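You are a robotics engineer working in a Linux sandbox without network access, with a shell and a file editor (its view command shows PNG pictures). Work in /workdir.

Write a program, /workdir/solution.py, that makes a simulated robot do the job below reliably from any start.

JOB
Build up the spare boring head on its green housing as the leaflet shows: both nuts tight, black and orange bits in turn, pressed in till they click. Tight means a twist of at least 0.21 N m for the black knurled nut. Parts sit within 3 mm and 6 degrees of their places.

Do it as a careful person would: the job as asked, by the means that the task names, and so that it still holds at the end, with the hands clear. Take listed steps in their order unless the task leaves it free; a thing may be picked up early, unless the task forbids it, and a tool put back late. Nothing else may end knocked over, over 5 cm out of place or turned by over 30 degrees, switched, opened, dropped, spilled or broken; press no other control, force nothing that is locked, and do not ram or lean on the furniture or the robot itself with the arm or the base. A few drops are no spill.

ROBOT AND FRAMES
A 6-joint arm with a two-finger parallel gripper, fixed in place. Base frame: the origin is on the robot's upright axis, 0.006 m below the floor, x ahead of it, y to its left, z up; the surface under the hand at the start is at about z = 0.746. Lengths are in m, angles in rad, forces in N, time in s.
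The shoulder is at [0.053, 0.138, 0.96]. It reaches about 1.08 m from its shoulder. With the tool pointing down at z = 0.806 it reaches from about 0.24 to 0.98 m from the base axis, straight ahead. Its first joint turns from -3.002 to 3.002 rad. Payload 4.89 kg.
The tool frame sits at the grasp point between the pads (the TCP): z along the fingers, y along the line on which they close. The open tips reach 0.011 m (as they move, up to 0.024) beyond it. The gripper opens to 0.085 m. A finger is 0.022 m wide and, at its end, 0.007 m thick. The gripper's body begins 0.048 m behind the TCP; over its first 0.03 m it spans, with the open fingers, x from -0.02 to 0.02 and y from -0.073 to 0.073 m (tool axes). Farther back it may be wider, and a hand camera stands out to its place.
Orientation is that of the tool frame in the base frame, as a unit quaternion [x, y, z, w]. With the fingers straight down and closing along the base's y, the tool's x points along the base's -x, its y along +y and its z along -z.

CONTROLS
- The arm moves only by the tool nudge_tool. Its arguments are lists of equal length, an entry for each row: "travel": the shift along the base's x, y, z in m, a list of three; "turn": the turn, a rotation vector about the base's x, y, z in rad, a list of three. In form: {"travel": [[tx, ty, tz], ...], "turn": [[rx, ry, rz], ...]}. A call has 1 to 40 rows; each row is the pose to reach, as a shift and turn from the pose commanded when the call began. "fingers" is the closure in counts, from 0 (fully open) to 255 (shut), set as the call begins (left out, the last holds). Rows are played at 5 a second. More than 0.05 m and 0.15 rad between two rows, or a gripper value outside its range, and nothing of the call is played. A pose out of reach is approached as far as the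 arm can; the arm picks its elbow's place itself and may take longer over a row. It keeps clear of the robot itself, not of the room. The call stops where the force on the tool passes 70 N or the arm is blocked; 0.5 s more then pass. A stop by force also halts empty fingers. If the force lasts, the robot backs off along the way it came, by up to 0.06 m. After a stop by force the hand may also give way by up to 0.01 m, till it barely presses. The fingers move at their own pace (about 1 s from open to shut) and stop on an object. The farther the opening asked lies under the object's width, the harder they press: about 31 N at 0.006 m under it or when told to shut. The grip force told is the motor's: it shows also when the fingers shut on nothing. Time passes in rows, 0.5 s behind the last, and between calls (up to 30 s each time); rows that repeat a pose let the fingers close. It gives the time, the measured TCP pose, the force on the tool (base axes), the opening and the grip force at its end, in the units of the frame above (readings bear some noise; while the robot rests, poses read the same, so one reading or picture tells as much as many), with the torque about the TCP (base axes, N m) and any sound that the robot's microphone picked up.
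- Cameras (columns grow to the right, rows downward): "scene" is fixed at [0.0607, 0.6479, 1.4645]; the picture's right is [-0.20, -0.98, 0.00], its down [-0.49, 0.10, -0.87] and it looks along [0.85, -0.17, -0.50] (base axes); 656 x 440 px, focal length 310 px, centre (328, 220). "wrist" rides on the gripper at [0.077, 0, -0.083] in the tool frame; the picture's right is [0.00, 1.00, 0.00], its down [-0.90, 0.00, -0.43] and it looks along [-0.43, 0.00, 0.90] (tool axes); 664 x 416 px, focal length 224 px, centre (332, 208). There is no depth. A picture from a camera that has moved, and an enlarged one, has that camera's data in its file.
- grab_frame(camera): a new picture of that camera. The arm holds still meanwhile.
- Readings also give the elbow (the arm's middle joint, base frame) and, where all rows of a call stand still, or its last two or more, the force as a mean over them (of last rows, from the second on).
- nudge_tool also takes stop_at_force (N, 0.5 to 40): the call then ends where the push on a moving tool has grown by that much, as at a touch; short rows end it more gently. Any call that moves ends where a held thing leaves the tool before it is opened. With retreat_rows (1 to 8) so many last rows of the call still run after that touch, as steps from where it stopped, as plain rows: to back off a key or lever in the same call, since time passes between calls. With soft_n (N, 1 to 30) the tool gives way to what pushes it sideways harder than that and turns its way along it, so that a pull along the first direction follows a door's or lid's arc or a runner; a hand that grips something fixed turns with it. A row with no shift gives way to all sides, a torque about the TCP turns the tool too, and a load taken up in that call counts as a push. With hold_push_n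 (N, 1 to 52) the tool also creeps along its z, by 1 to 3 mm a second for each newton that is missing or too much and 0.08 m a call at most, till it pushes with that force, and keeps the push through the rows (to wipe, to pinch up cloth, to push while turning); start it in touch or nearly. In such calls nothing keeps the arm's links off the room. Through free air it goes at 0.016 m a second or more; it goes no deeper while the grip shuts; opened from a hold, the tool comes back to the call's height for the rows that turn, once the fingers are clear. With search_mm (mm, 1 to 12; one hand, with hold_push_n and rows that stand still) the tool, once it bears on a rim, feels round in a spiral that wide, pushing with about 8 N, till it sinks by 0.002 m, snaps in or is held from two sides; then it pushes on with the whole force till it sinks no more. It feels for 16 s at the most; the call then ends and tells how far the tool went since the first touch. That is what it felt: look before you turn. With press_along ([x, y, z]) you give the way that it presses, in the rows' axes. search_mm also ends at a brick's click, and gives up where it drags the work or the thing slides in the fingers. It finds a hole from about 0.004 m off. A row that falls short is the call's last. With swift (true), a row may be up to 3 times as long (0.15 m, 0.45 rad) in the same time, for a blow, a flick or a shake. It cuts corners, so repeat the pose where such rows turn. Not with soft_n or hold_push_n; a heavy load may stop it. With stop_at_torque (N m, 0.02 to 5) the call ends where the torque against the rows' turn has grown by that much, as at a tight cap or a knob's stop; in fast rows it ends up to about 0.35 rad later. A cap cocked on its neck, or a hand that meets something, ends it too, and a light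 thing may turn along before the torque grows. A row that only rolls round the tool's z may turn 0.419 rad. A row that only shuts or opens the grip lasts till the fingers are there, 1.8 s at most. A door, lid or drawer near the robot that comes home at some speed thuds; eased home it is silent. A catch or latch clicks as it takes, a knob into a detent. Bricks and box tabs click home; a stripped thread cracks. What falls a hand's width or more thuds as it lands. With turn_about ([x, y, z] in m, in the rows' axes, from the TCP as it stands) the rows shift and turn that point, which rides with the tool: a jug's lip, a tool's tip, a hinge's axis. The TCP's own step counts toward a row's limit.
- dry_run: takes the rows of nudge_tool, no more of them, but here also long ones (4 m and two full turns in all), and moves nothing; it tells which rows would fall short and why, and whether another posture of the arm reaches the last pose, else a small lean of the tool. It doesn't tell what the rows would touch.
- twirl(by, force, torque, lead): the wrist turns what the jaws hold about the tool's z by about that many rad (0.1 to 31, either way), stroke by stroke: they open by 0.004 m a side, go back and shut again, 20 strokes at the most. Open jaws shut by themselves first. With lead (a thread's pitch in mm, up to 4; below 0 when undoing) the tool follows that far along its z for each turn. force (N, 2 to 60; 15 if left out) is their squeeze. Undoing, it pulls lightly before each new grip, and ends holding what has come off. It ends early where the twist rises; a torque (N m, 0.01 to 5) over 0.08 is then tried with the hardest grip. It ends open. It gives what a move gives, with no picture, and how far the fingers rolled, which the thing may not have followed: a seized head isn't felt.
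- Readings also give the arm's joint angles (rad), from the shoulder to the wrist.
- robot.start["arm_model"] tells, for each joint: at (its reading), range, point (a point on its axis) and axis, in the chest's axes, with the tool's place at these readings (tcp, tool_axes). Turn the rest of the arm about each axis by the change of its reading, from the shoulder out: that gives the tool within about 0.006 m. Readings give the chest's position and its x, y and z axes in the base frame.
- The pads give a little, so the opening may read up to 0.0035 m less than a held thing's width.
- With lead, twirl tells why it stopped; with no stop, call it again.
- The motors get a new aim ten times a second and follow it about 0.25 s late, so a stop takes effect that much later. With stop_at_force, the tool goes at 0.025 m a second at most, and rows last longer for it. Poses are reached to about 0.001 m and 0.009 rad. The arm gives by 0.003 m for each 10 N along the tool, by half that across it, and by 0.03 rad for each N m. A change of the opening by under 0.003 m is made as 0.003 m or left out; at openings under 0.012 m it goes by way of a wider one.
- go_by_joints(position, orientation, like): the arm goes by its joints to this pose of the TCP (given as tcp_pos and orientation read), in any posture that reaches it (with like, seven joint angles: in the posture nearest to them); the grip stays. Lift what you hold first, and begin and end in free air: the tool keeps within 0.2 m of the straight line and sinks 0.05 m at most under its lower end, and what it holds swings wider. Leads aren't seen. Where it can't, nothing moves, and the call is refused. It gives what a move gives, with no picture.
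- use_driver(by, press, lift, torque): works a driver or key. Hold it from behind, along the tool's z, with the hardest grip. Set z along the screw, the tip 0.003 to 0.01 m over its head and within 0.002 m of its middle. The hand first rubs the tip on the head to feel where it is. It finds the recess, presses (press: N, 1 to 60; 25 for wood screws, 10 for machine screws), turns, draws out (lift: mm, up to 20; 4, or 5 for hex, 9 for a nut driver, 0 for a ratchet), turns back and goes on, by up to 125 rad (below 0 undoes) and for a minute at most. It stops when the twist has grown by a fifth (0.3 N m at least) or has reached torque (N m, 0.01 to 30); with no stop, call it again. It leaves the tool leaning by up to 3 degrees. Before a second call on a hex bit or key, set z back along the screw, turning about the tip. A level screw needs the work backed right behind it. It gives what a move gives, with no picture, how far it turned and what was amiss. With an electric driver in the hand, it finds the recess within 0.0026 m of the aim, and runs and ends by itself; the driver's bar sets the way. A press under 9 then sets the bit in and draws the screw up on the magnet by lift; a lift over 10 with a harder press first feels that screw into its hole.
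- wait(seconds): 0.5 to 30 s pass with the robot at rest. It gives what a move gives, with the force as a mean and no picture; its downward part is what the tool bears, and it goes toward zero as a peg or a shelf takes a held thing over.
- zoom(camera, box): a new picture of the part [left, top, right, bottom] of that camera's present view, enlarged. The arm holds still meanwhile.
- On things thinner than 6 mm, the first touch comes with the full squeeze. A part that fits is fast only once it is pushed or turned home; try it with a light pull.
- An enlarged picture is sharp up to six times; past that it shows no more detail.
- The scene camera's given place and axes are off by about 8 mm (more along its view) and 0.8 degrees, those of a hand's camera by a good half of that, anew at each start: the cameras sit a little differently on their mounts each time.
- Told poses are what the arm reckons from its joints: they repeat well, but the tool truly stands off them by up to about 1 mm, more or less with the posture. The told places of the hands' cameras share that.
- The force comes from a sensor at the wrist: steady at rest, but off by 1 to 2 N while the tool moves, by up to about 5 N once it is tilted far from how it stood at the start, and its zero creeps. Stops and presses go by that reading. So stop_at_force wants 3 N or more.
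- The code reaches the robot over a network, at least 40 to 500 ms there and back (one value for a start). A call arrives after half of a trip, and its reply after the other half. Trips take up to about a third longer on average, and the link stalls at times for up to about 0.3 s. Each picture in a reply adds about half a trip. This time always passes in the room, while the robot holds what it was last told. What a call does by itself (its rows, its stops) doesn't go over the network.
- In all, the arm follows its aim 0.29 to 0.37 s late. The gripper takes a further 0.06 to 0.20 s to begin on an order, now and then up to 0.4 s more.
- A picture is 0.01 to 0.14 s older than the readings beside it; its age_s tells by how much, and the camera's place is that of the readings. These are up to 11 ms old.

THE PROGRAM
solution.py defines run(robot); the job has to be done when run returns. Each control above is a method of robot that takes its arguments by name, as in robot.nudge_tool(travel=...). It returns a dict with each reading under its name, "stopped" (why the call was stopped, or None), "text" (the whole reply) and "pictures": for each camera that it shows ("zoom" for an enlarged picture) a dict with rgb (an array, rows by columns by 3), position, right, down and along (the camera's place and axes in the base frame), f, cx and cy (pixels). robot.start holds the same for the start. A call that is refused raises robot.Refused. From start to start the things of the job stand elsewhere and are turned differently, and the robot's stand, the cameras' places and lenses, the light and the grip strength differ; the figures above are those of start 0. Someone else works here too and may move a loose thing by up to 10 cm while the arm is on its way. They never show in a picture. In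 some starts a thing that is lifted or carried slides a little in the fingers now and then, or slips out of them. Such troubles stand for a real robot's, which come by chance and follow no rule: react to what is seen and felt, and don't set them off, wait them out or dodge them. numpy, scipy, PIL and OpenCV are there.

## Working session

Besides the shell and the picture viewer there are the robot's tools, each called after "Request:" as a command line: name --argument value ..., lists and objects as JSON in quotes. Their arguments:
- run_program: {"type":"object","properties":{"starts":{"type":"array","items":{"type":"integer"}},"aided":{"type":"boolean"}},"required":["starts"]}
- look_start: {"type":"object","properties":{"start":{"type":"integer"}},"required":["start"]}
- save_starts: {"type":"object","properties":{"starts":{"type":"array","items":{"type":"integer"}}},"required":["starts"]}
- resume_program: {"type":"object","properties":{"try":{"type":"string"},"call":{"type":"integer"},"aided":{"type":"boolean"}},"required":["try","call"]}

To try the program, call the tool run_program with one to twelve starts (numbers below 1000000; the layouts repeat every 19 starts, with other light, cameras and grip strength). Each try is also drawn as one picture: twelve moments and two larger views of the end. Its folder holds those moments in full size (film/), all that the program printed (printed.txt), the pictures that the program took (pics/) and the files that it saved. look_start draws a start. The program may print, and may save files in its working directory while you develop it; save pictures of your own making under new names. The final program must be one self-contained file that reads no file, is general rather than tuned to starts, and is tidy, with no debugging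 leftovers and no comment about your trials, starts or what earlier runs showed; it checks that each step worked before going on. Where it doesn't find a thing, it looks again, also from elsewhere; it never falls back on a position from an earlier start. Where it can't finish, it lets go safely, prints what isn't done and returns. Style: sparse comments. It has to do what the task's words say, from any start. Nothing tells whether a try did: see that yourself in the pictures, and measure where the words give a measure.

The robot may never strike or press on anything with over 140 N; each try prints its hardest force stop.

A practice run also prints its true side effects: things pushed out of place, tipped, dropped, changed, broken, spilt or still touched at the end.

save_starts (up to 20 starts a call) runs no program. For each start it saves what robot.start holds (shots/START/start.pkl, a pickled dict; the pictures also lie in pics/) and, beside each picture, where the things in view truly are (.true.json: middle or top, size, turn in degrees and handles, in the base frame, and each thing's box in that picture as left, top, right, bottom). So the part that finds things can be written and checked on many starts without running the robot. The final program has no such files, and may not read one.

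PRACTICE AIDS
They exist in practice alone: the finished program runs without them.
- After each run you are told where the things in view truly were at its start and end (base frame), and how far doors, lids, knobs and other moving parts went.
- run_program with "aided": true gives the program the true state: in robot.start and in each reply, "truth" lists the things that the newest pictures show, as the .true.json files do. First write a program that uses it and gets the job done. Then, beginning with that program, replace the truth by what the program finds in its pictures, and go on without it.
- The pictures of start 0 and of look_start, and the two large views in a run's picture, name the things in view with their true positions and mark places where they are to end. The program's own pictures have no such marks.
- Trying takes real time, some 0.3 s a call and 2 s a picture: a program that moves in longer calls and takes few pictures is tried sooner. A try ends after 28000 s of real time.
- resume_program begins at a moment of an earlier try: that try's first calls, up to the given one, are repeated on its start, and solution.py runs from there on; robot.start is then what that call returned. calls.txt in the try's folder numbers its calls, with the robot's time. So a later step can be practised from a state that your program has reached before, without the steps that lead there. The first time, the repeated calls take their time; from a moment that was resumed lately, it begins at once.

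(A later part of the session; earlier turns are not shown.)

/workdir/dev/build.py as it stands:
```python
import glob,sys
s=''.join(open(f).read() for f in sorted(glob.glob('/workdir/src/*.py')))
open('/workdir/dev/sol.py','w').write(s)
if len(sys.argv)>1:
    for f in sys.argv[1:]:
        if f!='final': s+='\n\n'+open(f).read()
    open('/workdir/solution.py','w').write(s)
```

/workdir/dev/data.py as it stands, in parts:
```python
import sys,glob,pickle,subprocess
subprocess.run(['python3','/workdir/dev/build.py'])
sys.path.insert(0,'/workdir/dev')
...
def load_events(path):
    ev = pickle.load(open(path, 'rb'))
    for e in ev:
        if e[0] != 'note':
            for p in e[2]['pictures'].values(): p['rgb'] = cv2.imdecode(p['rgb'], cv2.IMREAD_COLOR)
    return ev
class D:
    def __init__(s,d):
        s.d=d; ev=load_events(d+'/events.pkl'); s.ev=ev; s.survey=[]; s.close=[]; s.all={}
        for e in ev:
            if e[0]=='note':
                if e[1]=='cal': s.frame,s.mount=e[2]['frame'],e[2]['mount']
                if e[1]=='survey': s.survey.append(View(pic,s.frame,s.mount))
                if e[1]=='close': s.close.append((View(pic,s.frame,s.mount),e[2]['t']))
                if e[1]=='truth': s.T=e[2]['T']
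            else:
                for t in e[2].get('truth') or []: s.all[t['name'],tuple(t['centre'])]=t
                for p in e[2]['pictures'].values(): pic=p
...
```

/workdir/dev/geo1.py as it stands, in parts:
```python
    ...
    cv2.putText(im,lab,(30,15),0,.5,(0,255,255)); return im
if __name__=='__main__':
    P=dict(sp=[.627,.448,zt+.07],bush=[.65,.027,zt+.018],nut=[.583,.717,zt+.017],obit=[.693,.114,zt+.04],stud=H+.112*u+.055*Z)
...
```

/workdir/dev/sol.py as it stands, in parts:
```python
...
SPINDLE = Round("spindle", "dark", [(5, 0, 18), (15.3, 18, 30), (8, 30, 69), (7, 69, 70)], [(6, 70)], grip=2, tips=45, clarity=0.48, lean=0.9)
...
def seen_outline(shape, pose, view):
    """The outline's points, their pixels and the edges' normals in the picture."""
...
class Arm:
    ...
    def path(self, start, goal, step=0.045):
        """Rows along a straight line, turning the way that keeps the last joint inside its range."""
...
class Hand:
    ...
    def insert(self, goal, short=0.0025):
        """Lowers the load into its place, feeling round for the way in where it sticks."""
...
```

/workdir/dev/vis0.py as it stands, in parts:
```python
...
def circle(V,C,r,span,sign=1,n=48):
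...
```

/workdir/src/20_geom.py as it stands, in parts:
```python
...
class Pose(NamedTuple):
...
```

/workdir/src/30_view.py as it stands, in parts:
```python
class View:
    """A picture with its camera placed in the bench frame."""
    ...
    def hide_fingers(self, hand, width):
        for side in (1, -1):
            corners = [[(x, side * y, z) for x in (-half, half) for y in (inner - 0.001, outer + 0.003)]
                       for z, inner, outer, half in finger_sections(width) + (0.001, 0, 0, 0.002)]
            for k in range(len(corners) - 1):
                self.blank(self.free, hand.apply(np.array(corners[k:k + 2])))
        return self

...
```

```bash
cd /workdir && head -60 runs/011_start5/dbg.txt | cut -c1-330; ls runs/011_start5; ls runs/011_start5/pics | wc -l; du -sh runs/*011*
```

```text
[37 35s] calibrate [ 0.6052  0.2382  0.7449 -1.5165] [-1.353   1.7277 11.8537  1.6542  1.5735 -1.4412]
[77 68s] take_stock missing {}
[77 68s] > pick spindle ([-203.  -181.1    0. ] ax [0. 0. 1.])
[88 95s] sight_load 0.04 moved [-0.5  0.   1.1] 0.3 
[88 95s] take 0.88 ([-203.2 -180.8    0. ] ax [0. 0. 1.]) ([-203.2 -180.8   69.3] yaw 110 slant 0) clear 22.9 w 0.0156 grip ([-0.1 -0.  69.1] ax [ 0.  0. -1.]) seen ([-0.4  0.  70.2] ax [-0.006 -0.    -1.   ])
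[95 103s] sight_load 0.32 moved [-1.5  0.1  3.6] 4.2 SLID
[99 106s] sight_load -0.01 moved [ 0.3 -0.1 -0.2] 0.1 
[105 112s] bring ([62.8 -4.7 92.4] yaw 75 slant 4) [-0.4  0.5 23.9]
[107 116s] lower 6 [0.2 0.5 2. ] [ 0.1  1.4 -1.1]
[109 119s] > pick spindle ([-291.4  -66.4    0. ] ax [0. 0. 1.])
[125 141s] sight_load 0.05 moved [ 0.2 -0.4  0.3] 0.4 
[125 141s] take 0.84 ([-289.4  -68.     0. ] ax [0. 0. 1.]) ([-289.4  -68.    69.3] yaw 110 slant 0) clear 30.0 w 0.0156 grip ([-0.  -0.  70.7] ax [ 0.  0. -1.]) seen ([ 0.5 -0.4 71. ] ax [-0.007 -0.    -1.   ])
[132 149s] sight_load 0.7 moved [2.1 0.4 2.7] 9.9 SLID
[139 155s] sight_load 0.32 moved [-6.9  0.2  2.1] -4.6 SLID
[143 158s] sight_load 0.1 moved [ 7.2  0.  -0.7] 7.6 
[149 165s] bring ([23.5 -2.9 94.8] yaw 15 slant 5) [-0.6 -0.7 24.6]
[151 168s] lower 6 [ 0.7 -0.1  0.9] [ 1.9  2.3 -1.7]
[153 171s] > pick spindle ([-359.1  -43.1    0. ] ax [0. 0. 1.])
[169 193s] sight_load 0.16 moved [-2.   0.1  4.9] 2.9 
[169 193s] take 1.09 ([-360.3  -43.3    0. ] ax [0. 0. 1.]) ([-360.3  -43.3   69.3] yaw 50 slant 0) clear 22.0 w 0.0156 grip ([-1.6 -0.  69.3] ax [ 0.009  0.    -1.   ]) seen ([-2.2  0.1 74.2] ax [-0.04  -0.    -0.999])
[176 202s] sight_load 0.19 moved [ 5.5  0.2 -2.9] 4.2 SLID
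[180 205s] sight_load 0.33 moved [ 1.6 -0.2  3.6] 7.1 SLID
[184 208s] sight_load 0.3 moved [-0.1 -0.4 -0.9] -0.2 SLID
[188 212s] sight_load 0.09 moved [-0.2 -0.2 -0.1] -0.2 
[194 218s] bring ([-2.7 -0.2 89.1] yaw 15 slant 11) [-1.2 -0.6 24.2]
[196 221s] lower 6 [-1.2 -0.2 17.5] [-0.4  0.5  0.4]
[200 242s] lower 6 [-2.1 -0.  16.3] [-0.6  0.5  0.2]
[204 261s] lower 6 [-11.9   2.8  11.8] [-0.5 -2.   1.7]
[205 274s] STOPPED stopped in row 2: it sank and bears again, or is held from two sides; the commanded pose is now the measured one
[208 277s] lower 6 [-16.3  -2.6   5.6] [-1.3  0.7 -1. ]
[208 277s] > recover MISHAP the spindle didn't go in ([-19.   -2.8  94.8] yaw 18 slant 11) 0.0148
[219 290s] heights [ 0.7  0.  -0.3] [ 0.6 -0.3  0.1] None None None [1.05 0.87 0.09 0.05 0.13]
[231 299s] take_stock missing {'spindle': 1}
[243 321s] inspect spindle [-0.0343  0.0032  0.0531] 0.7651 ([-5.4 -3.  56.6] ax [-0.981  0.15  -0.119])
[243 321s] > pick spindle ([-419.2  -46.6    0. ] ax [0. 0. 1.])
[254 356s] sight_load 0.12 moved [-0.1 -0.1  0.6] 1.4 
[254 356s] take 0.84 ([-419.   -45.2    0. ] ax [0. 0. 1.]) ([-419.   -45.2   69.3] yaw -130 slant 0) clear 30.0 w 0.0156 grip ([-0.4 -0.  70.2] ax [-0.002  0.    -1.   ]) seen ([ 0.2 -0.1 70.7] ax [-0.026 -0.    -1.   ])
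[261 365s] sight_load 0.32 moved [3.8 0.  2.5] 7.5 SLID
[268 371s] sight_load 0.16 moved [1.6 0.1 0.4] 4.5 SLID
[272 375s] sight_load 0.11 moved [ 0.5  0.2 -1. ] 0.0 
[275 378s] bring ([ 4.4  0.1 93.1] yaw -180 slant 12) [-0.1 -0.1 23.2]
[277 381s] lower 6 [ 0.3  0.2 14.3] [-0.4  0.6  0.4]
[281 402s] lower 6 [ 0.1 -1.  10.2] [-0.9 -0.  -1.1]
[282 411s] STOPPED stopped in row 2: it sank and bears again, or is held from two sides; the commanded pose is now the measured one
[285 414s] lower 6 [ 3.5  0.7 -4.3] [-1.   0.7 -1.1]
[287 417s] > pick spindle ([-213.8  179.2    0. ] ax [0. 0. 1.])
[298 451s] sight_load 0.02 moved [-0.2 -0.1  1. ] 0.8 
[298 451s] take 0.83 ([-213.9  178.9    0. ] ax [0. 0. 1.]) ([-213.9  178.9   69.3] yaw -160 slant 0) clear 30.0 w 0.0148 grip ([ 0.2  0.  69.1] ax [ 0.001  0.    -1.   ]) seen ([ 0.4 -0.1 70.1] ax [-0.012  0.    -1.   ])
[305 459s] sight_load 0.23 moved [-2.3 -0.   4.4] 3.9 SLID
[312 465s] sight_load 0.24 moved [-3.2 -0.1  6.2] 1.3 SLID
[319 471s] sight_load 0.21 moved [-2.2  0.5  4.2] 3.3 SLID
[326 480s] sight_load 0.14 moved [-8.2  0.4  0.4] -10.2 SLID
[326 480s] bring None None
[333 486s] sight_load 0.16 moved [-8.4 -0.   4.1] -6.5 SLID
[337 490s] sight_load 0.11 moved [-5.2 -0.4  9.3] 1.7 
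[343 496s] bring ([-218.2  -34.9   96.2] yaw 75 slant 8) [ 0.4  0.3 23.7]
[345 500s] lower 6 [ 0.1  0.5 -3.9] [-0.7  0.4 -0.4]
[347 502s] lower 4 [0.1 0.6 3.6] [-0.6  0.9  1.1]
[349 505s] park ([-215.   -19.3    0.6] ax [ 0.001 -0.001  1.   ])
[349 505s] > pick spindle ([-215.   -19.3    0.6] ax [ 0.001 -0.001  1.   ])
calls.txt
dbg.txt
events.pkl
film
film.png
pics
printed.txt
solution.py
802
60M	runs/011_start12
179M	runs/011_start2
245M	runs/011_start5
89M	runs/011_start9
```

```bash
cd /workdir && head -45 runs/011_start9/dbg.txt | cut -c1-330; echo; cat runs/011_start12/dbg.txt | cut -c1-330
```

```text
[37 35s] calibrate [ 0.5102  0.2825  0.7336 -1.4562] [-1.5009 -0.8556 -3.6717 -1.2107 -1.709  -1.7908]
[77 68s] take_stock missing {'spindle': 1}
[89 100s] inspect spindle [-0.2277  0.1808  0.0183] 1.0614 ([-232.1  152.4   10.5] ax [-0.007  0.974  0.226])
[89 100s] > pick spindle ([ 39.4 102.2   0. ] ax [0. 0. 1.])
[100 119s] sight_load -0.01 moved [-1.2  0.5  3.4] 2.8 
[100 119s] take 0.93 ([ 39.5 102.1   0. ] ax [0. 0. 1.]) ([ 39.5 102.1  69.3] yaw -170 slant 0) clear 30.0 w 0.016 grip ([ 0.  -0.  69.6] ax [ 0.002  0.    -1.   ]) seen ([ 0.3  0.5 72.9] ax [-0.047 -0.    -0.999])
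[107 126s] sight_load 0.34 moved [ 7.2 -0.1 -2.8] 5.0 SLID
[111 130s] sight_load 0.07 moved [ 0.4 -0.1 -1.2] -0.7 
[113 132s] bring ([60.2 -0.1 87.1] yaw 180 slant 5) [-0.3 -0.1 23.9]
[115 135s] lower 6 [-0.4 -0.1 20.7] [0.6 0.5 0.8]
[119 156s] lower 6 [ 1.  -2.1 20.3] [0.2 0.7 0.9]
[120 165s] STOPPED stopped in row 2: it sank and bears again, or is held from two sides; the commanded pose is now the measured one
[123 169s] lower 6 [ 4.8 -0.4  2.2] [0.4 0.2 0.6]
[125 172s] > pick spindle ([-304.  -107.4    0. ] ax [0. 0. 1.])
[136 189s] sight_load 0.38 moved [-0.8  0.5  3.4] 2.1 
[136 189s] take 0.8 ([-303.8 -107.3    0. ] ax [0. 0. 1.]) ([-303.8 -107.3   69.3] yaw -140 slant 0) clear 26.0 w 0.0148 grip ([ 0.1 -0.  69.3] ax [ 0.001  0.    -1.   ]) seen ([ 0.4  0.5 72.7] ax [-0.036  0.    -0.999])
[143 197s] sight_load 0.11 moved [-3.   0.2  6.3] 2.0 
[149 204s] bring ([31.8  0.  89.3] yaw 180 slant 0) [-0.2 -0.6 23.5]
[151 208s] lower 6 [-0.6  0.1  0. ] [-0.1  1.2  0.3]
[153 211s] > pick spindle ([-135.1   64.7    0. ] ax [0. 0. 1.])
[165 228s] sight_load 0.22 moved [-0.4  0.4 -0. ] 0.2 
[165 228s] take 0.82 ([-134.8   66.     0. ] ax [0. 0. 1.]) ([-134.8   66.    69.3] yaw -170 slant 0) clear 15.3 w 0.0148 grip ([-0.4 -0.  69.8] ax [-0.002  0.    -1.   ]) seen ([-0.7  0.4 69.7] ax [-0.005 -0.    -1.   ])
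[172 235s] sight_load 0.18 moved [ 5.7 -0.2 -0.6] 4.9 SLID
[176 238s] sight_load 0.16 moved [-0.8  0.1  5.4] 8.2 SLID
[180 242s] sight_load -0.01 moved [ 0.   0.  -0.4] -0.2 
[186 249s] bring ([ 5.9 -0.1 94.2] yaw -180 slant 13) [ 0.6 -0.3 24.7]
[188 252s] lower 6 [ 0.7  0.1 12.4] [0.1 0.1 0.9]
[192 273s] lower 6 [-0.2 -0.1  7.7] [ 0.2  0.  -0.5]
[193 280s] STOPPED stopped in row 2: it sank and bears again, or is held from two sides; the commanded pose is now the measured one
[196 283s] lower 6 [-1.3  1.6 -3.9] [-0.  -0.2 -0.1]
[198 286s] > pick spindle ([-360.8  -63.8    0. ] ax [0. 0. 1.])
[209 304s] sight_load -0.02 moved [-0.8  0.3  2.8] 2.5 
[209 304s] take 0.68 ([-361.   -62.5    0. ] ax [0. 0. 1.]) ([-361.   -62.5   69.3] yaw -140 slant 0) clear 30.0 w 0.0148 grip ([ 0.2  0.  69.2] ax [ 0.  0. -1.]) seen ([ 0.6  0.3 72. ] ax [-0.044 -0.    -0.999])
[216 312s] sight_load 0.03 moved [-1.1  0.4  2. ] 1.4 
[222 319s] bring ([-32.2  -0.   89.2] yaw -165 slant 0) [-1.2  0.5 29.8]
[224 322s] lower 6 [-0.3  0.3 29.6] [-0.5  0.3  0.8]
[228 343s] lower 6 [-0.1 -0.2 29.4] [-1.   1.3  0.4]
[229 359s] STOPPED stopped in row 2: it sank and bears again, or is held from two sides; the commanded pose is now the measured one
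[232 362s] lower 6 [ 3.2 -0.8 16.7] [-0.2  1.   0.6]
[233 377s] STOPPED stopped in row 2: it sank and bears again, or is held from two sides; the commanded pose is now the measured one
[236 380s] lower 6 [-0.8  1.1 -1.4] [0.2 0.8 0.6]
[238 383s] > pick spindle ([-232.1  152.4   10.5] ax [-0.007  0.974  0.226])
[251 402s] inspect spindle [-0.2323  0.1812  0.0171] 1.0776 ([-232.3  152.3   10.5] ax [-0.006  0.974  0.228])
[262 421s] sight_load 0.21 moved [ 0.5  0.3 -0.7] 0.3 
[262 421s] take 1.18 ([-232.3  152.3   10.5] ax [-0.006  0.974  0.228]) ([-232.5  201.8   38.4] yaw 90 slant 2) clear 7.7 w 0.0148 grip ([48.7 -0.  29.5] ax [-0.965  0.    -0.261]) seen ([49.2  0.3 28.6] ax [-0.967 -0.    -0.257])

[37 53s] calibrate [0.461  0.4336 0.7405 0.0524] [ 3.078  -0.5222 -0.2836  2.175   0.4198 -3.3987]
[77 104s] take_stock missing {'bush': 1}
[89 134s] inspect bush [-0.5386  0.1214  0.0147] 0.3082 ([-531.4  119.8   14.3] ax [-0.987  0.022  0.158])
[101 156s] inspect bush [-0.5147  0.0928  0.0586] 0.2232 ([-534.5   79.4   51.8] ax [ 0.904  0.106 -0.415])
[114 180s] inspect bush [-0.5153 -0.005   0.0267] 0.2712 ([-515.5   -9.7   12.7] ax [-0.955  0.174  0.239])
[114 180s] > pick spindle ([-313.6 -167.3    0. ] ax [0. 0. 1.])
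[127 189s] > recover MISHAP the hand can't get at the spindle ([-514.4   -4.9  135.9] yaw -171 slant 6) 0.0285
[142 217s] take_stock missing {'bush': 1}
[346 355s] inspect bush [-0.5351 -0.1116  0.0274] 0.3259 ([-527.5 -103.1   37.1] ax [-0.996  0.088  0.026])
[359 380s] inspect bush [-0.5217 -0.0305  0.0428] 0.2489 ([-540.1  -12.4   38.6] ax [ 0.953 -0.175 -0.247])
[372 404s] inspect bush [-0.5218 -0.0267  0.0235] 0.2054 ([-531.7  -32.7   49.4] ax [ 0.912 -0.005 -0.411])
[412 456s] take_stock missing {'bush': 1}
[424 479s] inspect bush [-0.5384  0.1204  0.0228] 0.2928 ([-531.5  119.4   14.6] ax [-0.982  0.059  0.177])
[436 501s] inspect bush [-0.5294  0.0252  0.0154] 0.2041 ([-521.5   34.4   30.5] ax [-0.968 -0.248  0.021])
[449 526s] inspect bush [-0.5152 -0.0072  0.0282] 0.2421 ([-515.6   -9.9   15.2] ax [-0.92   0.166  0.356])
[449 526s] > pick spindle ([-313.6 -167.4    0. ] ax [0. 0. 1.])
[462 534s] > recover MISHAP the hand can't get at the spindle ([-514.3   -7.1  137.4] yaw -171 slant 6) 0.0277
[477 563s] take_stock missing {'bush': 1}
[765 750s] inspect bush [-0.5379 -0.1418  0.0168] 0.3816 ([-535.3 -141.9   15.2] ax [-0.989 -0.144  0.046])
[826 802s] inspect bush [-0.5152  0.0329  0.0359] 0.0947 ([-539.3   40.7   34.1] ax [ 0.99   0.133 -0.048])
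[839 826s] inspect bush [-0.52   -0.0019  0.0366] 0.2707 ([-514.3  -13.    21.3] ax [-0.924  0.111  0.367])
[879 878s] take_stock missing {}
[879 878s] > pick spindle ([-313.5 -167.4    0. ] ax [0. 0. 1.])
[892 887s] > recover MISHAP the hand can't get at the spindle ([-170.  160.  260.] yaw 90 slant 0) 0.0277
[907 914s] take_stock missing {}
[907 914s] > pick spindle ([-379.3 -109.6    0. ] ax [0. 0. 1.])
[918 938s] sight_load 0.01 moved [-0.4 -0.2  1.2] 0.6 
[918 938s] take 0.88 ([-379.3 -109.2    0. ] ax [0. 0. 1.]) ([-379.3 -109.2   69.3] yaw 100 slant 0) clear 30.0 w 0.0156 grip ([-0.2 -0.  69.5] ax [ 0.005  0.    -1.   ]) seen ([-0.3 -0.2 70.7] ax [-0.006 -0.    -1.   ])
[930 938s] bring None None
[942 938s] bring None None
[942 938s] bring None None
[942 938s] bring None None
[945 959s] SHORT out of reach, approached as far as the arm can row 1 (row 1: the arm would meet the robot's body; short by 0.024 m and 0.0 rad)
```

```bash
cd /workdir && cat dev/data.py && cat > dev/t5.py <<'E'
import sys; sys.path.insert(0,'/workdir/dev')
from data import *
import pickle
def loads(d,limit=400):
    ev=pickle.load(open(d+'/events.pkl','rb'))[:limit]
    out=[];last=None;n=-1
    for e in ev:
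        if e[0]!='note':
            n+=1
            if e[2]['pictures']: last=next(iter(e[2]['pictures'].values()))
        elif e[1]=='cal': fr,mt=e[2]['frame'],e[2]['mount']
        elif e[1]=='load':
            p=dict(last,rgb=cv2.imdecode(last['rgb'],1))
            k=e[2]; hand=Pose(*k['hand'])
            out.append((n,View(p,fr,mt).hide_fingers(hand,k['width']),hand,Pose(*k['grip']),k['search']))
    return out
if __name__=='__main__':
    ims=[]
    for s in (5,9):
        L=loads('runs/011_start%d'%s)
        for i,(n,v,hand,grip,search) in enumerate(L):
            if not search and len(ims)<(6 if s==5 else 12):
                for (n,v,hand,_,_) in L[i:i+2]:
                    im=v.picture['rgb'].copy()
                    _,px,_=seen_outline(SPINDLE,hand@grip,v)
                    for p in px[::2]: cv2.circle(im,tuple(int(round(c)) for c in p),1,(255,0,0),-1)
                    cv2.putText(im,'%d:%d'%(s,n),(5,20),0,0.7,(255,255,0),2)
                    ims.append(im[:,132:532])
    M=np.vstack([np.hstack(ims[i:i+4]) for i in range(0,12,4)])
    cv2.imwrite('a.png',M[...,::-1])
E
python3 dev/build.py; python3 dev/t5.py
```

```text
import sys,glob,pickle,subprocess
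subprocess.run(['python3','/workdir/dev/build.py'])
sys.path.insert(0,'/workdir/dev')
from sol import *
import sol
np.set_printoptions(suppress=True,linewidth=200)
def load_events(path):
    ev = pickle.load(open(path, 'rb'))
    for e in ev:
        if e[0] != 'note':
            for p in e[2]['pictures'].values(): p['rgb'] = cv2.imdecode(p['rgb'], cv2.IMREAD_COLOR)
    return ev
class D:
    def __init__(s,d):
        s.d=d; ev=load_events(d+'/events.pkl'); s.ev=ev; s.survey=[]; s.close=[]; s.all={}
        for e in ev:
            if e[0]=='note':
                if e[1]=='cal': s.frame,s.mount=e[2]['frame'],e[2]['mount']
                if e[1]=='survey': s.survey.append(View(pic,s.frame,s.mount))
                if e[1]=='close': s.close.append((View(pic,s.frame,s.mount),e[2]['t']))
                if e[1]=='truth': s.T=e[2]['T']
            else:
                for t in e[2].get('truth') or []: s.all[t['name'],tuple(t['centre'])]=t
                for p in e[2]['pictures'].values(): pic=p
    def loc(s,t): return rot(-UP*s.frame[3])@(np.array(t['centre'])-s.frame[:3])
DIRS=sorted(glob.glob('/workdir/runs/009_*')+glob.glob('/workdir/runs/010_*'),key=lambda d:int(d.split('start')[1]))
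def save(ims,out,cols,scale=1):
    ims=[cv2.resize(np.clip(i,0,255).astype(np.uint8),None,fx=scale,fy=scale,interpolation=cv2.INTER_AREA) for i in ims]
    h=max(i.shape[0] for i in ims);w=max(i.shape[1] for i in ims)
    W=np.zeros((h*((len(ims)+cols-1)//cols),w*cols,3),np.uint8)
    for k,i in enumerate(ims):
        if i.ndim==2: i=i[...,None]
        W[k//cols*h:k//cols*h+i.shape[0],k%cols*w:k%cols*w+i.shape[1]]=i
    cv2.imwrite('/workdir/'+out,W[...,::-1])
SH={'spindle':SPINDLE,'nut':NUT,'bush':BUSH,'black bor':BLACK_BIT,'orange':ORANGE_BIT,'cover':COVER}
def shape_of(t): return [v for k,v in SH.items() if k in t['name']][0]
def draw(view,items,im=None,k=1):
    im=cv2.resize(view.rgb.astype(np.uint8),None,fx=k,fy=k,interpolation=cv2.INTER_CUBIC) if im is None else im
    for it in items:
        sh,pose=it[:2]; col=it[2] if len(it)>2 else (255,0,255)
        pts,px,n=seen_outline(sh,pose,view)
        for p,f in zip(px,view.read(view.free,px)):
            if f>.5: cv2.circle(im,tuple((((p+.5)*k-.5)*16).astype(int).tolist()),16,col,-1,cv2.LINE_AA,4)
    return im
def label(im,s): cv2.putText(im,s,(3,14),0,.5,(255,255,0),1); return im
```

View /workdir/a.png

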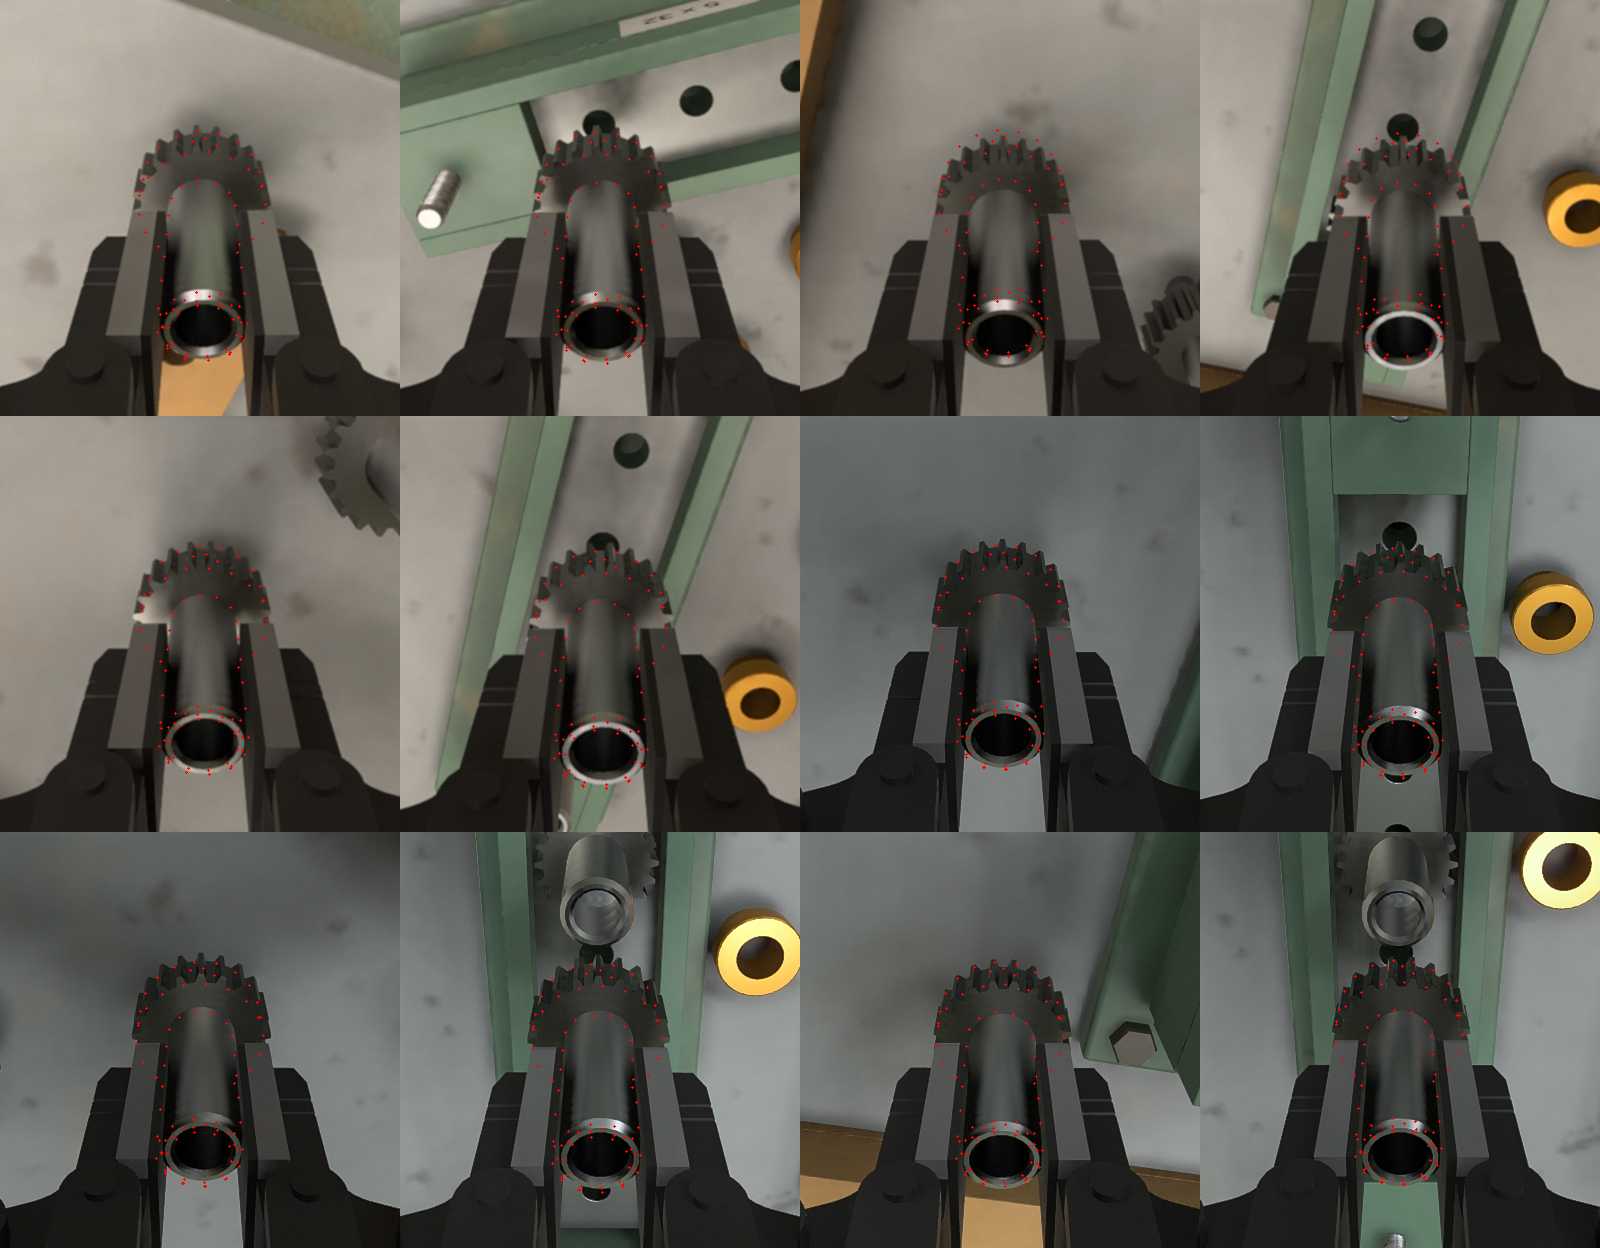

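```bash
cd /workdir && sed -n 45,103p runs/011_start9/dbg.txt | cut -c1-250; echo; head -50 runs/011_start2/dbg.txt | cut -c1-250; grep -h -i "HEARD\|STOPPED" runs/011*/dbg.txt | sed 's/^[^]]*]//' | cut -c1-130 | sort | uniq -c
```

```text
[262 421s] take 1.18 ([-232.3  152.3   10.5] ax [-0.006  0.974  0.228]) ([-232.5  201.8   38.4] yaw 90 slant 2) clear 7.7 w 0.0148 grip ([48.7 -0.  29.5] ax [-0.965  0.    -0.261]) seen ([49.2  0.3 28.6] ax [-0.967 -0.    -0.257])
[269 460s] sight_load -0.04 moved [-0.3 -0.1  0.3] 0.0 
[271 462s] bring ([-77.6 152.3  36.5] yaw 30 slant 15) [-0.1 -0.3  5.7]
[273 465s] lower 4 [-0.3 -0.3  2.3] [-0.6 -0.4  1.7]
[275 469s] park ([-125.3  124.7   15.3] ax [ 0.865  0.501 -0.004])
[275 469s] > pick spindle ([-125.3  124.7   15.3] ax [ 0.865  0.501 -0.004])
[288 483s] inspect spindle [-0.0998  0.1394  0.0152] 1.0655 ([-123.6  130.2   19.9] ax [ 0.868  0.464 -0.177])
[300 506s] sight_load 0.03 moved [ 0.3 -0.1 -0.7] 0.6 
[300 506s] take 1.29 ([-123.6  130.2   19.9] ax [ 0.868  0.464 -0.177]) ([-71.1 153.9  31.4] yaw 29 slant 27) clear 6.4 w 0.016 grip ([47.6 -0.  35.7] ax [-0.967  0.    -0.254]) seen ([48.  -0.1 34.8] ax [-0.97   0.    -0.244])
[307 517s] sight_load 0.06 moved [-0.9 -0.5  2.3] -0.2 
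[313 524s] bring ([-27.2 152.6  43.2] yaw 30 slant 15) [0.8 0.9 6.4]
[315 526s] lower 4 [0.2 1.  4.3] [ 0.   0.2 -0.1]
[317 530s] park ([-74.7 126.2  16.8] ax [0.868 0.496 0.005])
[317 530s] > pick spindle ([-74.7 126.2  16.8] ax [0.868 0.496 0.005])
[330 544s] inspect spindle [-0.0491  0.1408  0.017 ] 0.9896 ([-72.1 130.5  19.6] ax [ 0.852  0.491 -0.179])
[341 563s] sight_load 0.07 moved [-2.2  0.4  1. ] -3.0 
[341 563s] take 1.16 ([-72.1 130.5  19.6] ax [ 0.852  0.491 -0.179]) ([-22.4 154.6  31.8] yaw -150 slant 20) clear 9.8 w 0.016 grip ([-48.3  -0.   29.4] ax [ 0.992  0.    -0.128]) seen ([-50.7   0.4  28.9] ax [ 0.997 -0.    -0.076])
[343 595s] STOPPED stopped in row 3: the held thing left the tool; the commanded pose is now the measured one
[344 596s] > recover MISHAP the spindle isn't properly in the fingers ([-22.4 154.3 116.6] yaw -150 slant 20) 0.0
[359 613s] take_stock missing {}
[359 613s] > pick spindle ([153.3  94.7   0. ] ax [0. 0. 1.])
[364 620s] > recover MISHAP the spindle is no longer where it was ([153.3  94.7 113.7] yaw 80 slant 0) 0.0283
[379 634s] take_stock missing {}
[379 634s] > pick spindle ([ 28.4 -45.7   0. ] ax [0. 0. 1.])
[384 642s] > recover MISHAP the spindle is no longer where it was ([ 28.4 -45.7 113.7] yaw 90 slant 0) 0.028
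[399 657s] take_stock missing {}
[399 657s] > pick spindle ([ 175.3 -163.     0. ] ax [0. 0. 1.])
[409 669s] > recover MISHAP the spindle is no longer where it was ([ 183.5 -171.1  113.7] yaw 80 slant 0) 0.0283
[424 683s] take_stock missing {'spindle': 1}
[436 703s] inspect spindle [-0.0717 -0.0048  0.0633] 0.3963 ([-46.5  -7.7  56.3] ax [-0.962  0.05   0.267])
[449 721s] inspect spindle [-0.0019 -0.0384  0.0279] 0.2919 ([ -0.4 -32.5  33.5] ax [-0.215 -0.478  0.852])
[510 746s] inspect spindle [ 0.1787 -0.227   0.0185] 0.2879 ([ 184.1 -204.7   26.3] ax [ 0.096 -0.276  0.956])
[550 781s] take_stock missing {'spindle': 1}
[562 806s] inspect spindle [-0.039   0.1553  0.0147] 1.1234 ([-63.2 139.4  20.9] ax [ 0.861  0.471 -0.19 ])
[562 806s] > pick spindle ([-63.2 139.4  20.9] ax [ 0.861  0.471 -0.19 ])
[575 827s] inspect spindle [-0.0378  0.1533  0.0153] 1.0675 ([-63.3 139.6  20.4] ax [ 0.864  0.468 -0.185])
[586 846s] sight_load 0.06 moved [-0.3 -0.2  1. ] 0.6 
[586 846s] take 1.13 ([-63.3 139.6  20.4] ax [ 0.864  0.468 -0.185]) ([ -9.5 164.3  31.7] yaw -153 slant 15) clear 8.1 w 0.0148 grip ([-56.3   0.   22. ] ax [1. 0. 0.]) seen ([-56.7  -0.2  23.3] ax [ 1.   -0.   -0.01])
[590 880s] STOPPED stopped in row 2: the held thing left the tool; the commanded pose is now the measured one
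[591 882s] > recover MISHAP the spindle isn't properly in the fingers ([ 54.6 139.7  65. ] yaw -165 slant 0) 0.0
[606 898s] take_stock missing {}
[606 898s] > pick spindle ([156.5  93.    0. ] ax [0. 0. 1.])
[616 910s] > recover MISHAP the spindle is no longer where it was ([162.7  90.2 113.7] yaw 110 slant 0) 0.0283
[631 924s] take_stock missing {}
[631 924s] > pick spindle ([ 29.2 -45.4   0. ] ax [0. 0. 1.])
[636 932s] > recover MISHAP the spindle is no longer where it was ([ 29.2 -45.4 113.7] yaw 90 slant 0) 0.0283
[651 946s] take_stock missing {}
[651 946s] > pick spindle ([ 175.2 -162.7    0. ] ax [0. 0. 1.])
[656 954s] > recover MISHAP the spindle is no longer where it was ([ 175.2 -162.7  113.7] yaw 80 slant 0) 0.0283
[671 968s] take_stock missing {}
[671 968s] > pick spindle ([ 288.1 -170.6    0. ] ax [0. 0. 1.])
[685 987s] > recover MISHAP the spindle isn't properly in the fingers ([ 292.9 -177.5   69.3] yaw 80 slant 0) 0.0
[700 1000s] take_stock missing {}
[700 1000s] > pick spindle ([ 293.1 -168.5    0. ] ax [0. 0. 1.])
[715 1017s] > recover MISHAP the hand can't get at the spindle ([ 290.7 -178.4  113.7] yaw 80 slant 0) 0.0283
[730 1030s] take_stock missing {}
[730 1030s] > pick spindle ([ 292.9 -168.6    0. ] ax [0. 0. 1.])
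[744 1049s] > recover MISHAP the spindle isn't properly in the fingers ([ 293.5 -178.1   69.3] yaw 80 slant 0) 0.0
[759 1063s] take_stock missing {}

[37 39s] calibrate [ 0.6981  0.3225  0.7491 -1.603 ] [-2.6735  1.49    7.8138 -5.1241  7.5219  3.3221]
[77 78s] take_stock missing {}
[77 78s] > pick spindle ([-50.1 -59.    0. ] ax [0. 0. 1.])
[88 107s] sight_load 0.12 moved [-0.6  0.4  1.3] 1.1 
[88 107s] take 0.77 ([-51.1 -58.6   0. ] ax [0. 0. 1.]) ([-51.1 -58.6  69.3] yaw 90 slant 0) clear 21.6 w 0.0147 grip ([-0.1  0.  69.8] ax [ 0.002  0.    -1.   ]) seen ([-0.1  0.4 71.1] ax [-0.018 -0.    -1.   ])
[95 115s] sight_load 0.41 moved [ 7.  -0.4 -4.2] 6.9 SLID
[99 119s] sight_load 0.19 moved [ 0.8  0.3 -1.9] 33.7 SLID
[106 126s] sight_load 0.72 moved [-7.4  0.5  7.6] -36.8 SLID
[113 134s] sight_load 0.1 moved [ 0.8  0.  -1.3] 0.8 
[114 135s] bring ([63.8 -2.4 91.2] yaw 75 slant 4) [ 0.1 -0.3 23.3]
[116 139s] lower 6 [-0.   0.3 -1.3] [0.4 0.1 3.8]
[118 142s] > pick spindle ([-17.2 108.1   0. ] ax [0. 0. 1.])
[129 159s] sight_load 0.09 moved [-0.1  0.1  0. ] -0.1 
[129 159s] take 0.79 ([-17.3 106.8   0. ] ax [0. 0. 1.]) ([-17.3 106.8  69.3] yaw 80 slant 0) clear 30.0 w 0.0155 grip ([-0.1 -0.  69.4] ax [ 0.002  0.    -1.   ]) seen ([-0.2  0.1 69.5] ax [ 0.003 -0.    -1.   ])
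[131 161s] STOPPED stopped in row 3: the held thing left the tool; the commanded pose is now the measured one
[132 163s] > recover MISHAP the spindle isn't properly in the fingers ([-17.1 106.6 152.1] yaw 80 slant 0) 0.0
[147 178s] take_stock missing {'spindle': 1}
[159 200s] inspect spindle [0.0417 0.1508 0.0151] 1.0941 ([ 41.9 121.7  20.4] ax [-0.008  0.984 -0.18 ])
[159 200s] > pick spindle ([ 41.9 121.7  20.4] ax [-0.008  0.984 -0.18 ])
[172 223s] inspect spindle [0.0416 0.1508 0.0151] 1.0769 ([ 41.7 121.8  20. ] ax [-0.007  0.984 -0.179])
[183 243s] sight_load 0.07 moved [-0.4 -0.   0.7] -0.4 
[183 243s] take 0.77 ([ 41.7 121.8  20. ] ax [-0.007  0.984 -0.179]) ([ 41.4 171.9  27.4] yaw 90 slant 3) clear 8.1 w 0.0155 grip ([48.9 -0.   9.9] ax [-0.991  0.     0.131]) seen ([48.5 -0.  10.9] ax [-0.992  0.     0.124])
[190 262s] sight_load 0.32 moved [-4.9  0.2  7.5] -3.5 SLID
[194 267s] sight_load 0.04 moved [ 0.   0.1 -0.8] 0.3 
[195 269s] bring ([ 8.6 89.1 43. ] yaw -165 slant 4) [0.2 0.1 5. ]
[197 272s] lower 4 [-0.  -0.1 -3.4] [ 1.  -0.2 -0.6]
[199 276s] park ([50.  99.9  9.4] ax [-0.966 -0.259 -0.001])
[199 276s] > pick spindle ([50.  99.9  9.4] ax [-0.966 -0.259 -0.001])
[213 296s] inspect spindle [0.0215 0.0922 0.0094] 1.054 ([51.6 99.4 20.2] ax [-0.949 -0.257 -0.184])
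[224 316s] sight_load 0.03 moved [-0.2 -0.3  0.1] 0.2 
[224 316s] take 1.21 ([51.6 99.4 20.2] ax [-0.949 -0.257 -0.184]) ([-4.9 88.1 31.4] yaw -164 slant 27) clear 6.1 w 0.016 grip ([47.5 -0.  35.3] ax [-0.966  0.    -0.258]) seen ([47.3 -0.3 35.2] ax [-0.967 -0.    -0.253])
[231 325s] sight_load -0.01 moved [-3.2  0.1  4.1] -3.8 
[233 328s] bring ([-28.1  85.8  42.6] yaw -165 slant 15) [-0.3 -0.2  5.9]
[235 331s] lower 4 [-0.2 -0.3  2.3] [ 0.5  0.3 -1. ]
[237 334s] park ([24.8 99.7 15. ] ax [-0.966 -0.259  0.001])
[237 334s] > pick spindle ([24.8 99.7 15. ] ax [-0.966 -0.259  0.001])
[250 354s] inspect spindle [-0.0037  0.092   0.015 ] 1.0256 ([ 17.3 108.7  19.8] ax [-0.925 -0.334 -0.179])
[261 374s] sight_load -0.01 moved [0.1 0.3 0.2] 0.1 
[261 374s] take 1.11 ([ 17.3 108.7  19.8] ax [-0.925 -0.334 -0.179]) ([-34.   90.2  29.4] yaw -160 slant 18) clear 7.2 w 0.0155 grip ([48.4  0.  27.2] ax [-0.991  0.    -0.133]) seen ([48.5  0.3 27.3] ax [-0.991  0.    -0.131])
[268 382s] sight_load 0.13 moved [ 0.4 -0.1 -1. ] 0.1 SLID
[272 387s] sight_load -0.02 moved [-0.3 -0.  -0.1] 0.3 
[273 389s] bring ([-25.   86.5  40.3] yaw -165 slant 8) [0.3 0.2 6.2]
[275 392s] lower 4 [0.1 0.1 2.5] [ 0.1 -0.5 -1.2]
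[277 396s] park ([ 25.2 100.   15.4] ax [-0.967 -0.257 -0.002])
[277 396s] > pick spindle ([ 25.2 100.   15.4] ax [-0.967 -0.257 -0.002])
[290 415s] inspect spindle [-0.0033  0.0924  0.0153] 1.0538 ([21.  99.2 20.2] ax [-0.949 -0.257 -0.181])
[302 438s] sight_load 0.18 moved [-0.5 -0.4  0.6] 0.1 
[302 438s] take 1.1 ([21.  99.2 20.2] ax [-0.949 -0.257 -0.181]) ([-35.5  87.8  31.5] yaw -164 slant 27) clear 7.1 w 0.0147 grip ([47.2 -0.  35.8] ax [-0.966  0.    -0.257]) seen ([46.7 -0.4 36.3] ax [-0.967  0.    -0.256])
[306 444s] STOPPED stopped in row 2: the held thing left the tool; the commanded pose is now the measured one
[307 445s] > recover MISHAP the spindle isn't properly in the fingers ([-28.5  85.5  65.3] yaw -165 slant 15) 0.0
     10  STOPPED stopped in row 2: it sank and bears again, or is held from two sides; the commanded pose is now the measured one
      2  STOPPED stopped in row 2: the held thing left the tool; the commanded pose is now the measured one
      2  STOPPED stopped in row 3: the held thing left the tool; the commanded pose is now the measured one
```

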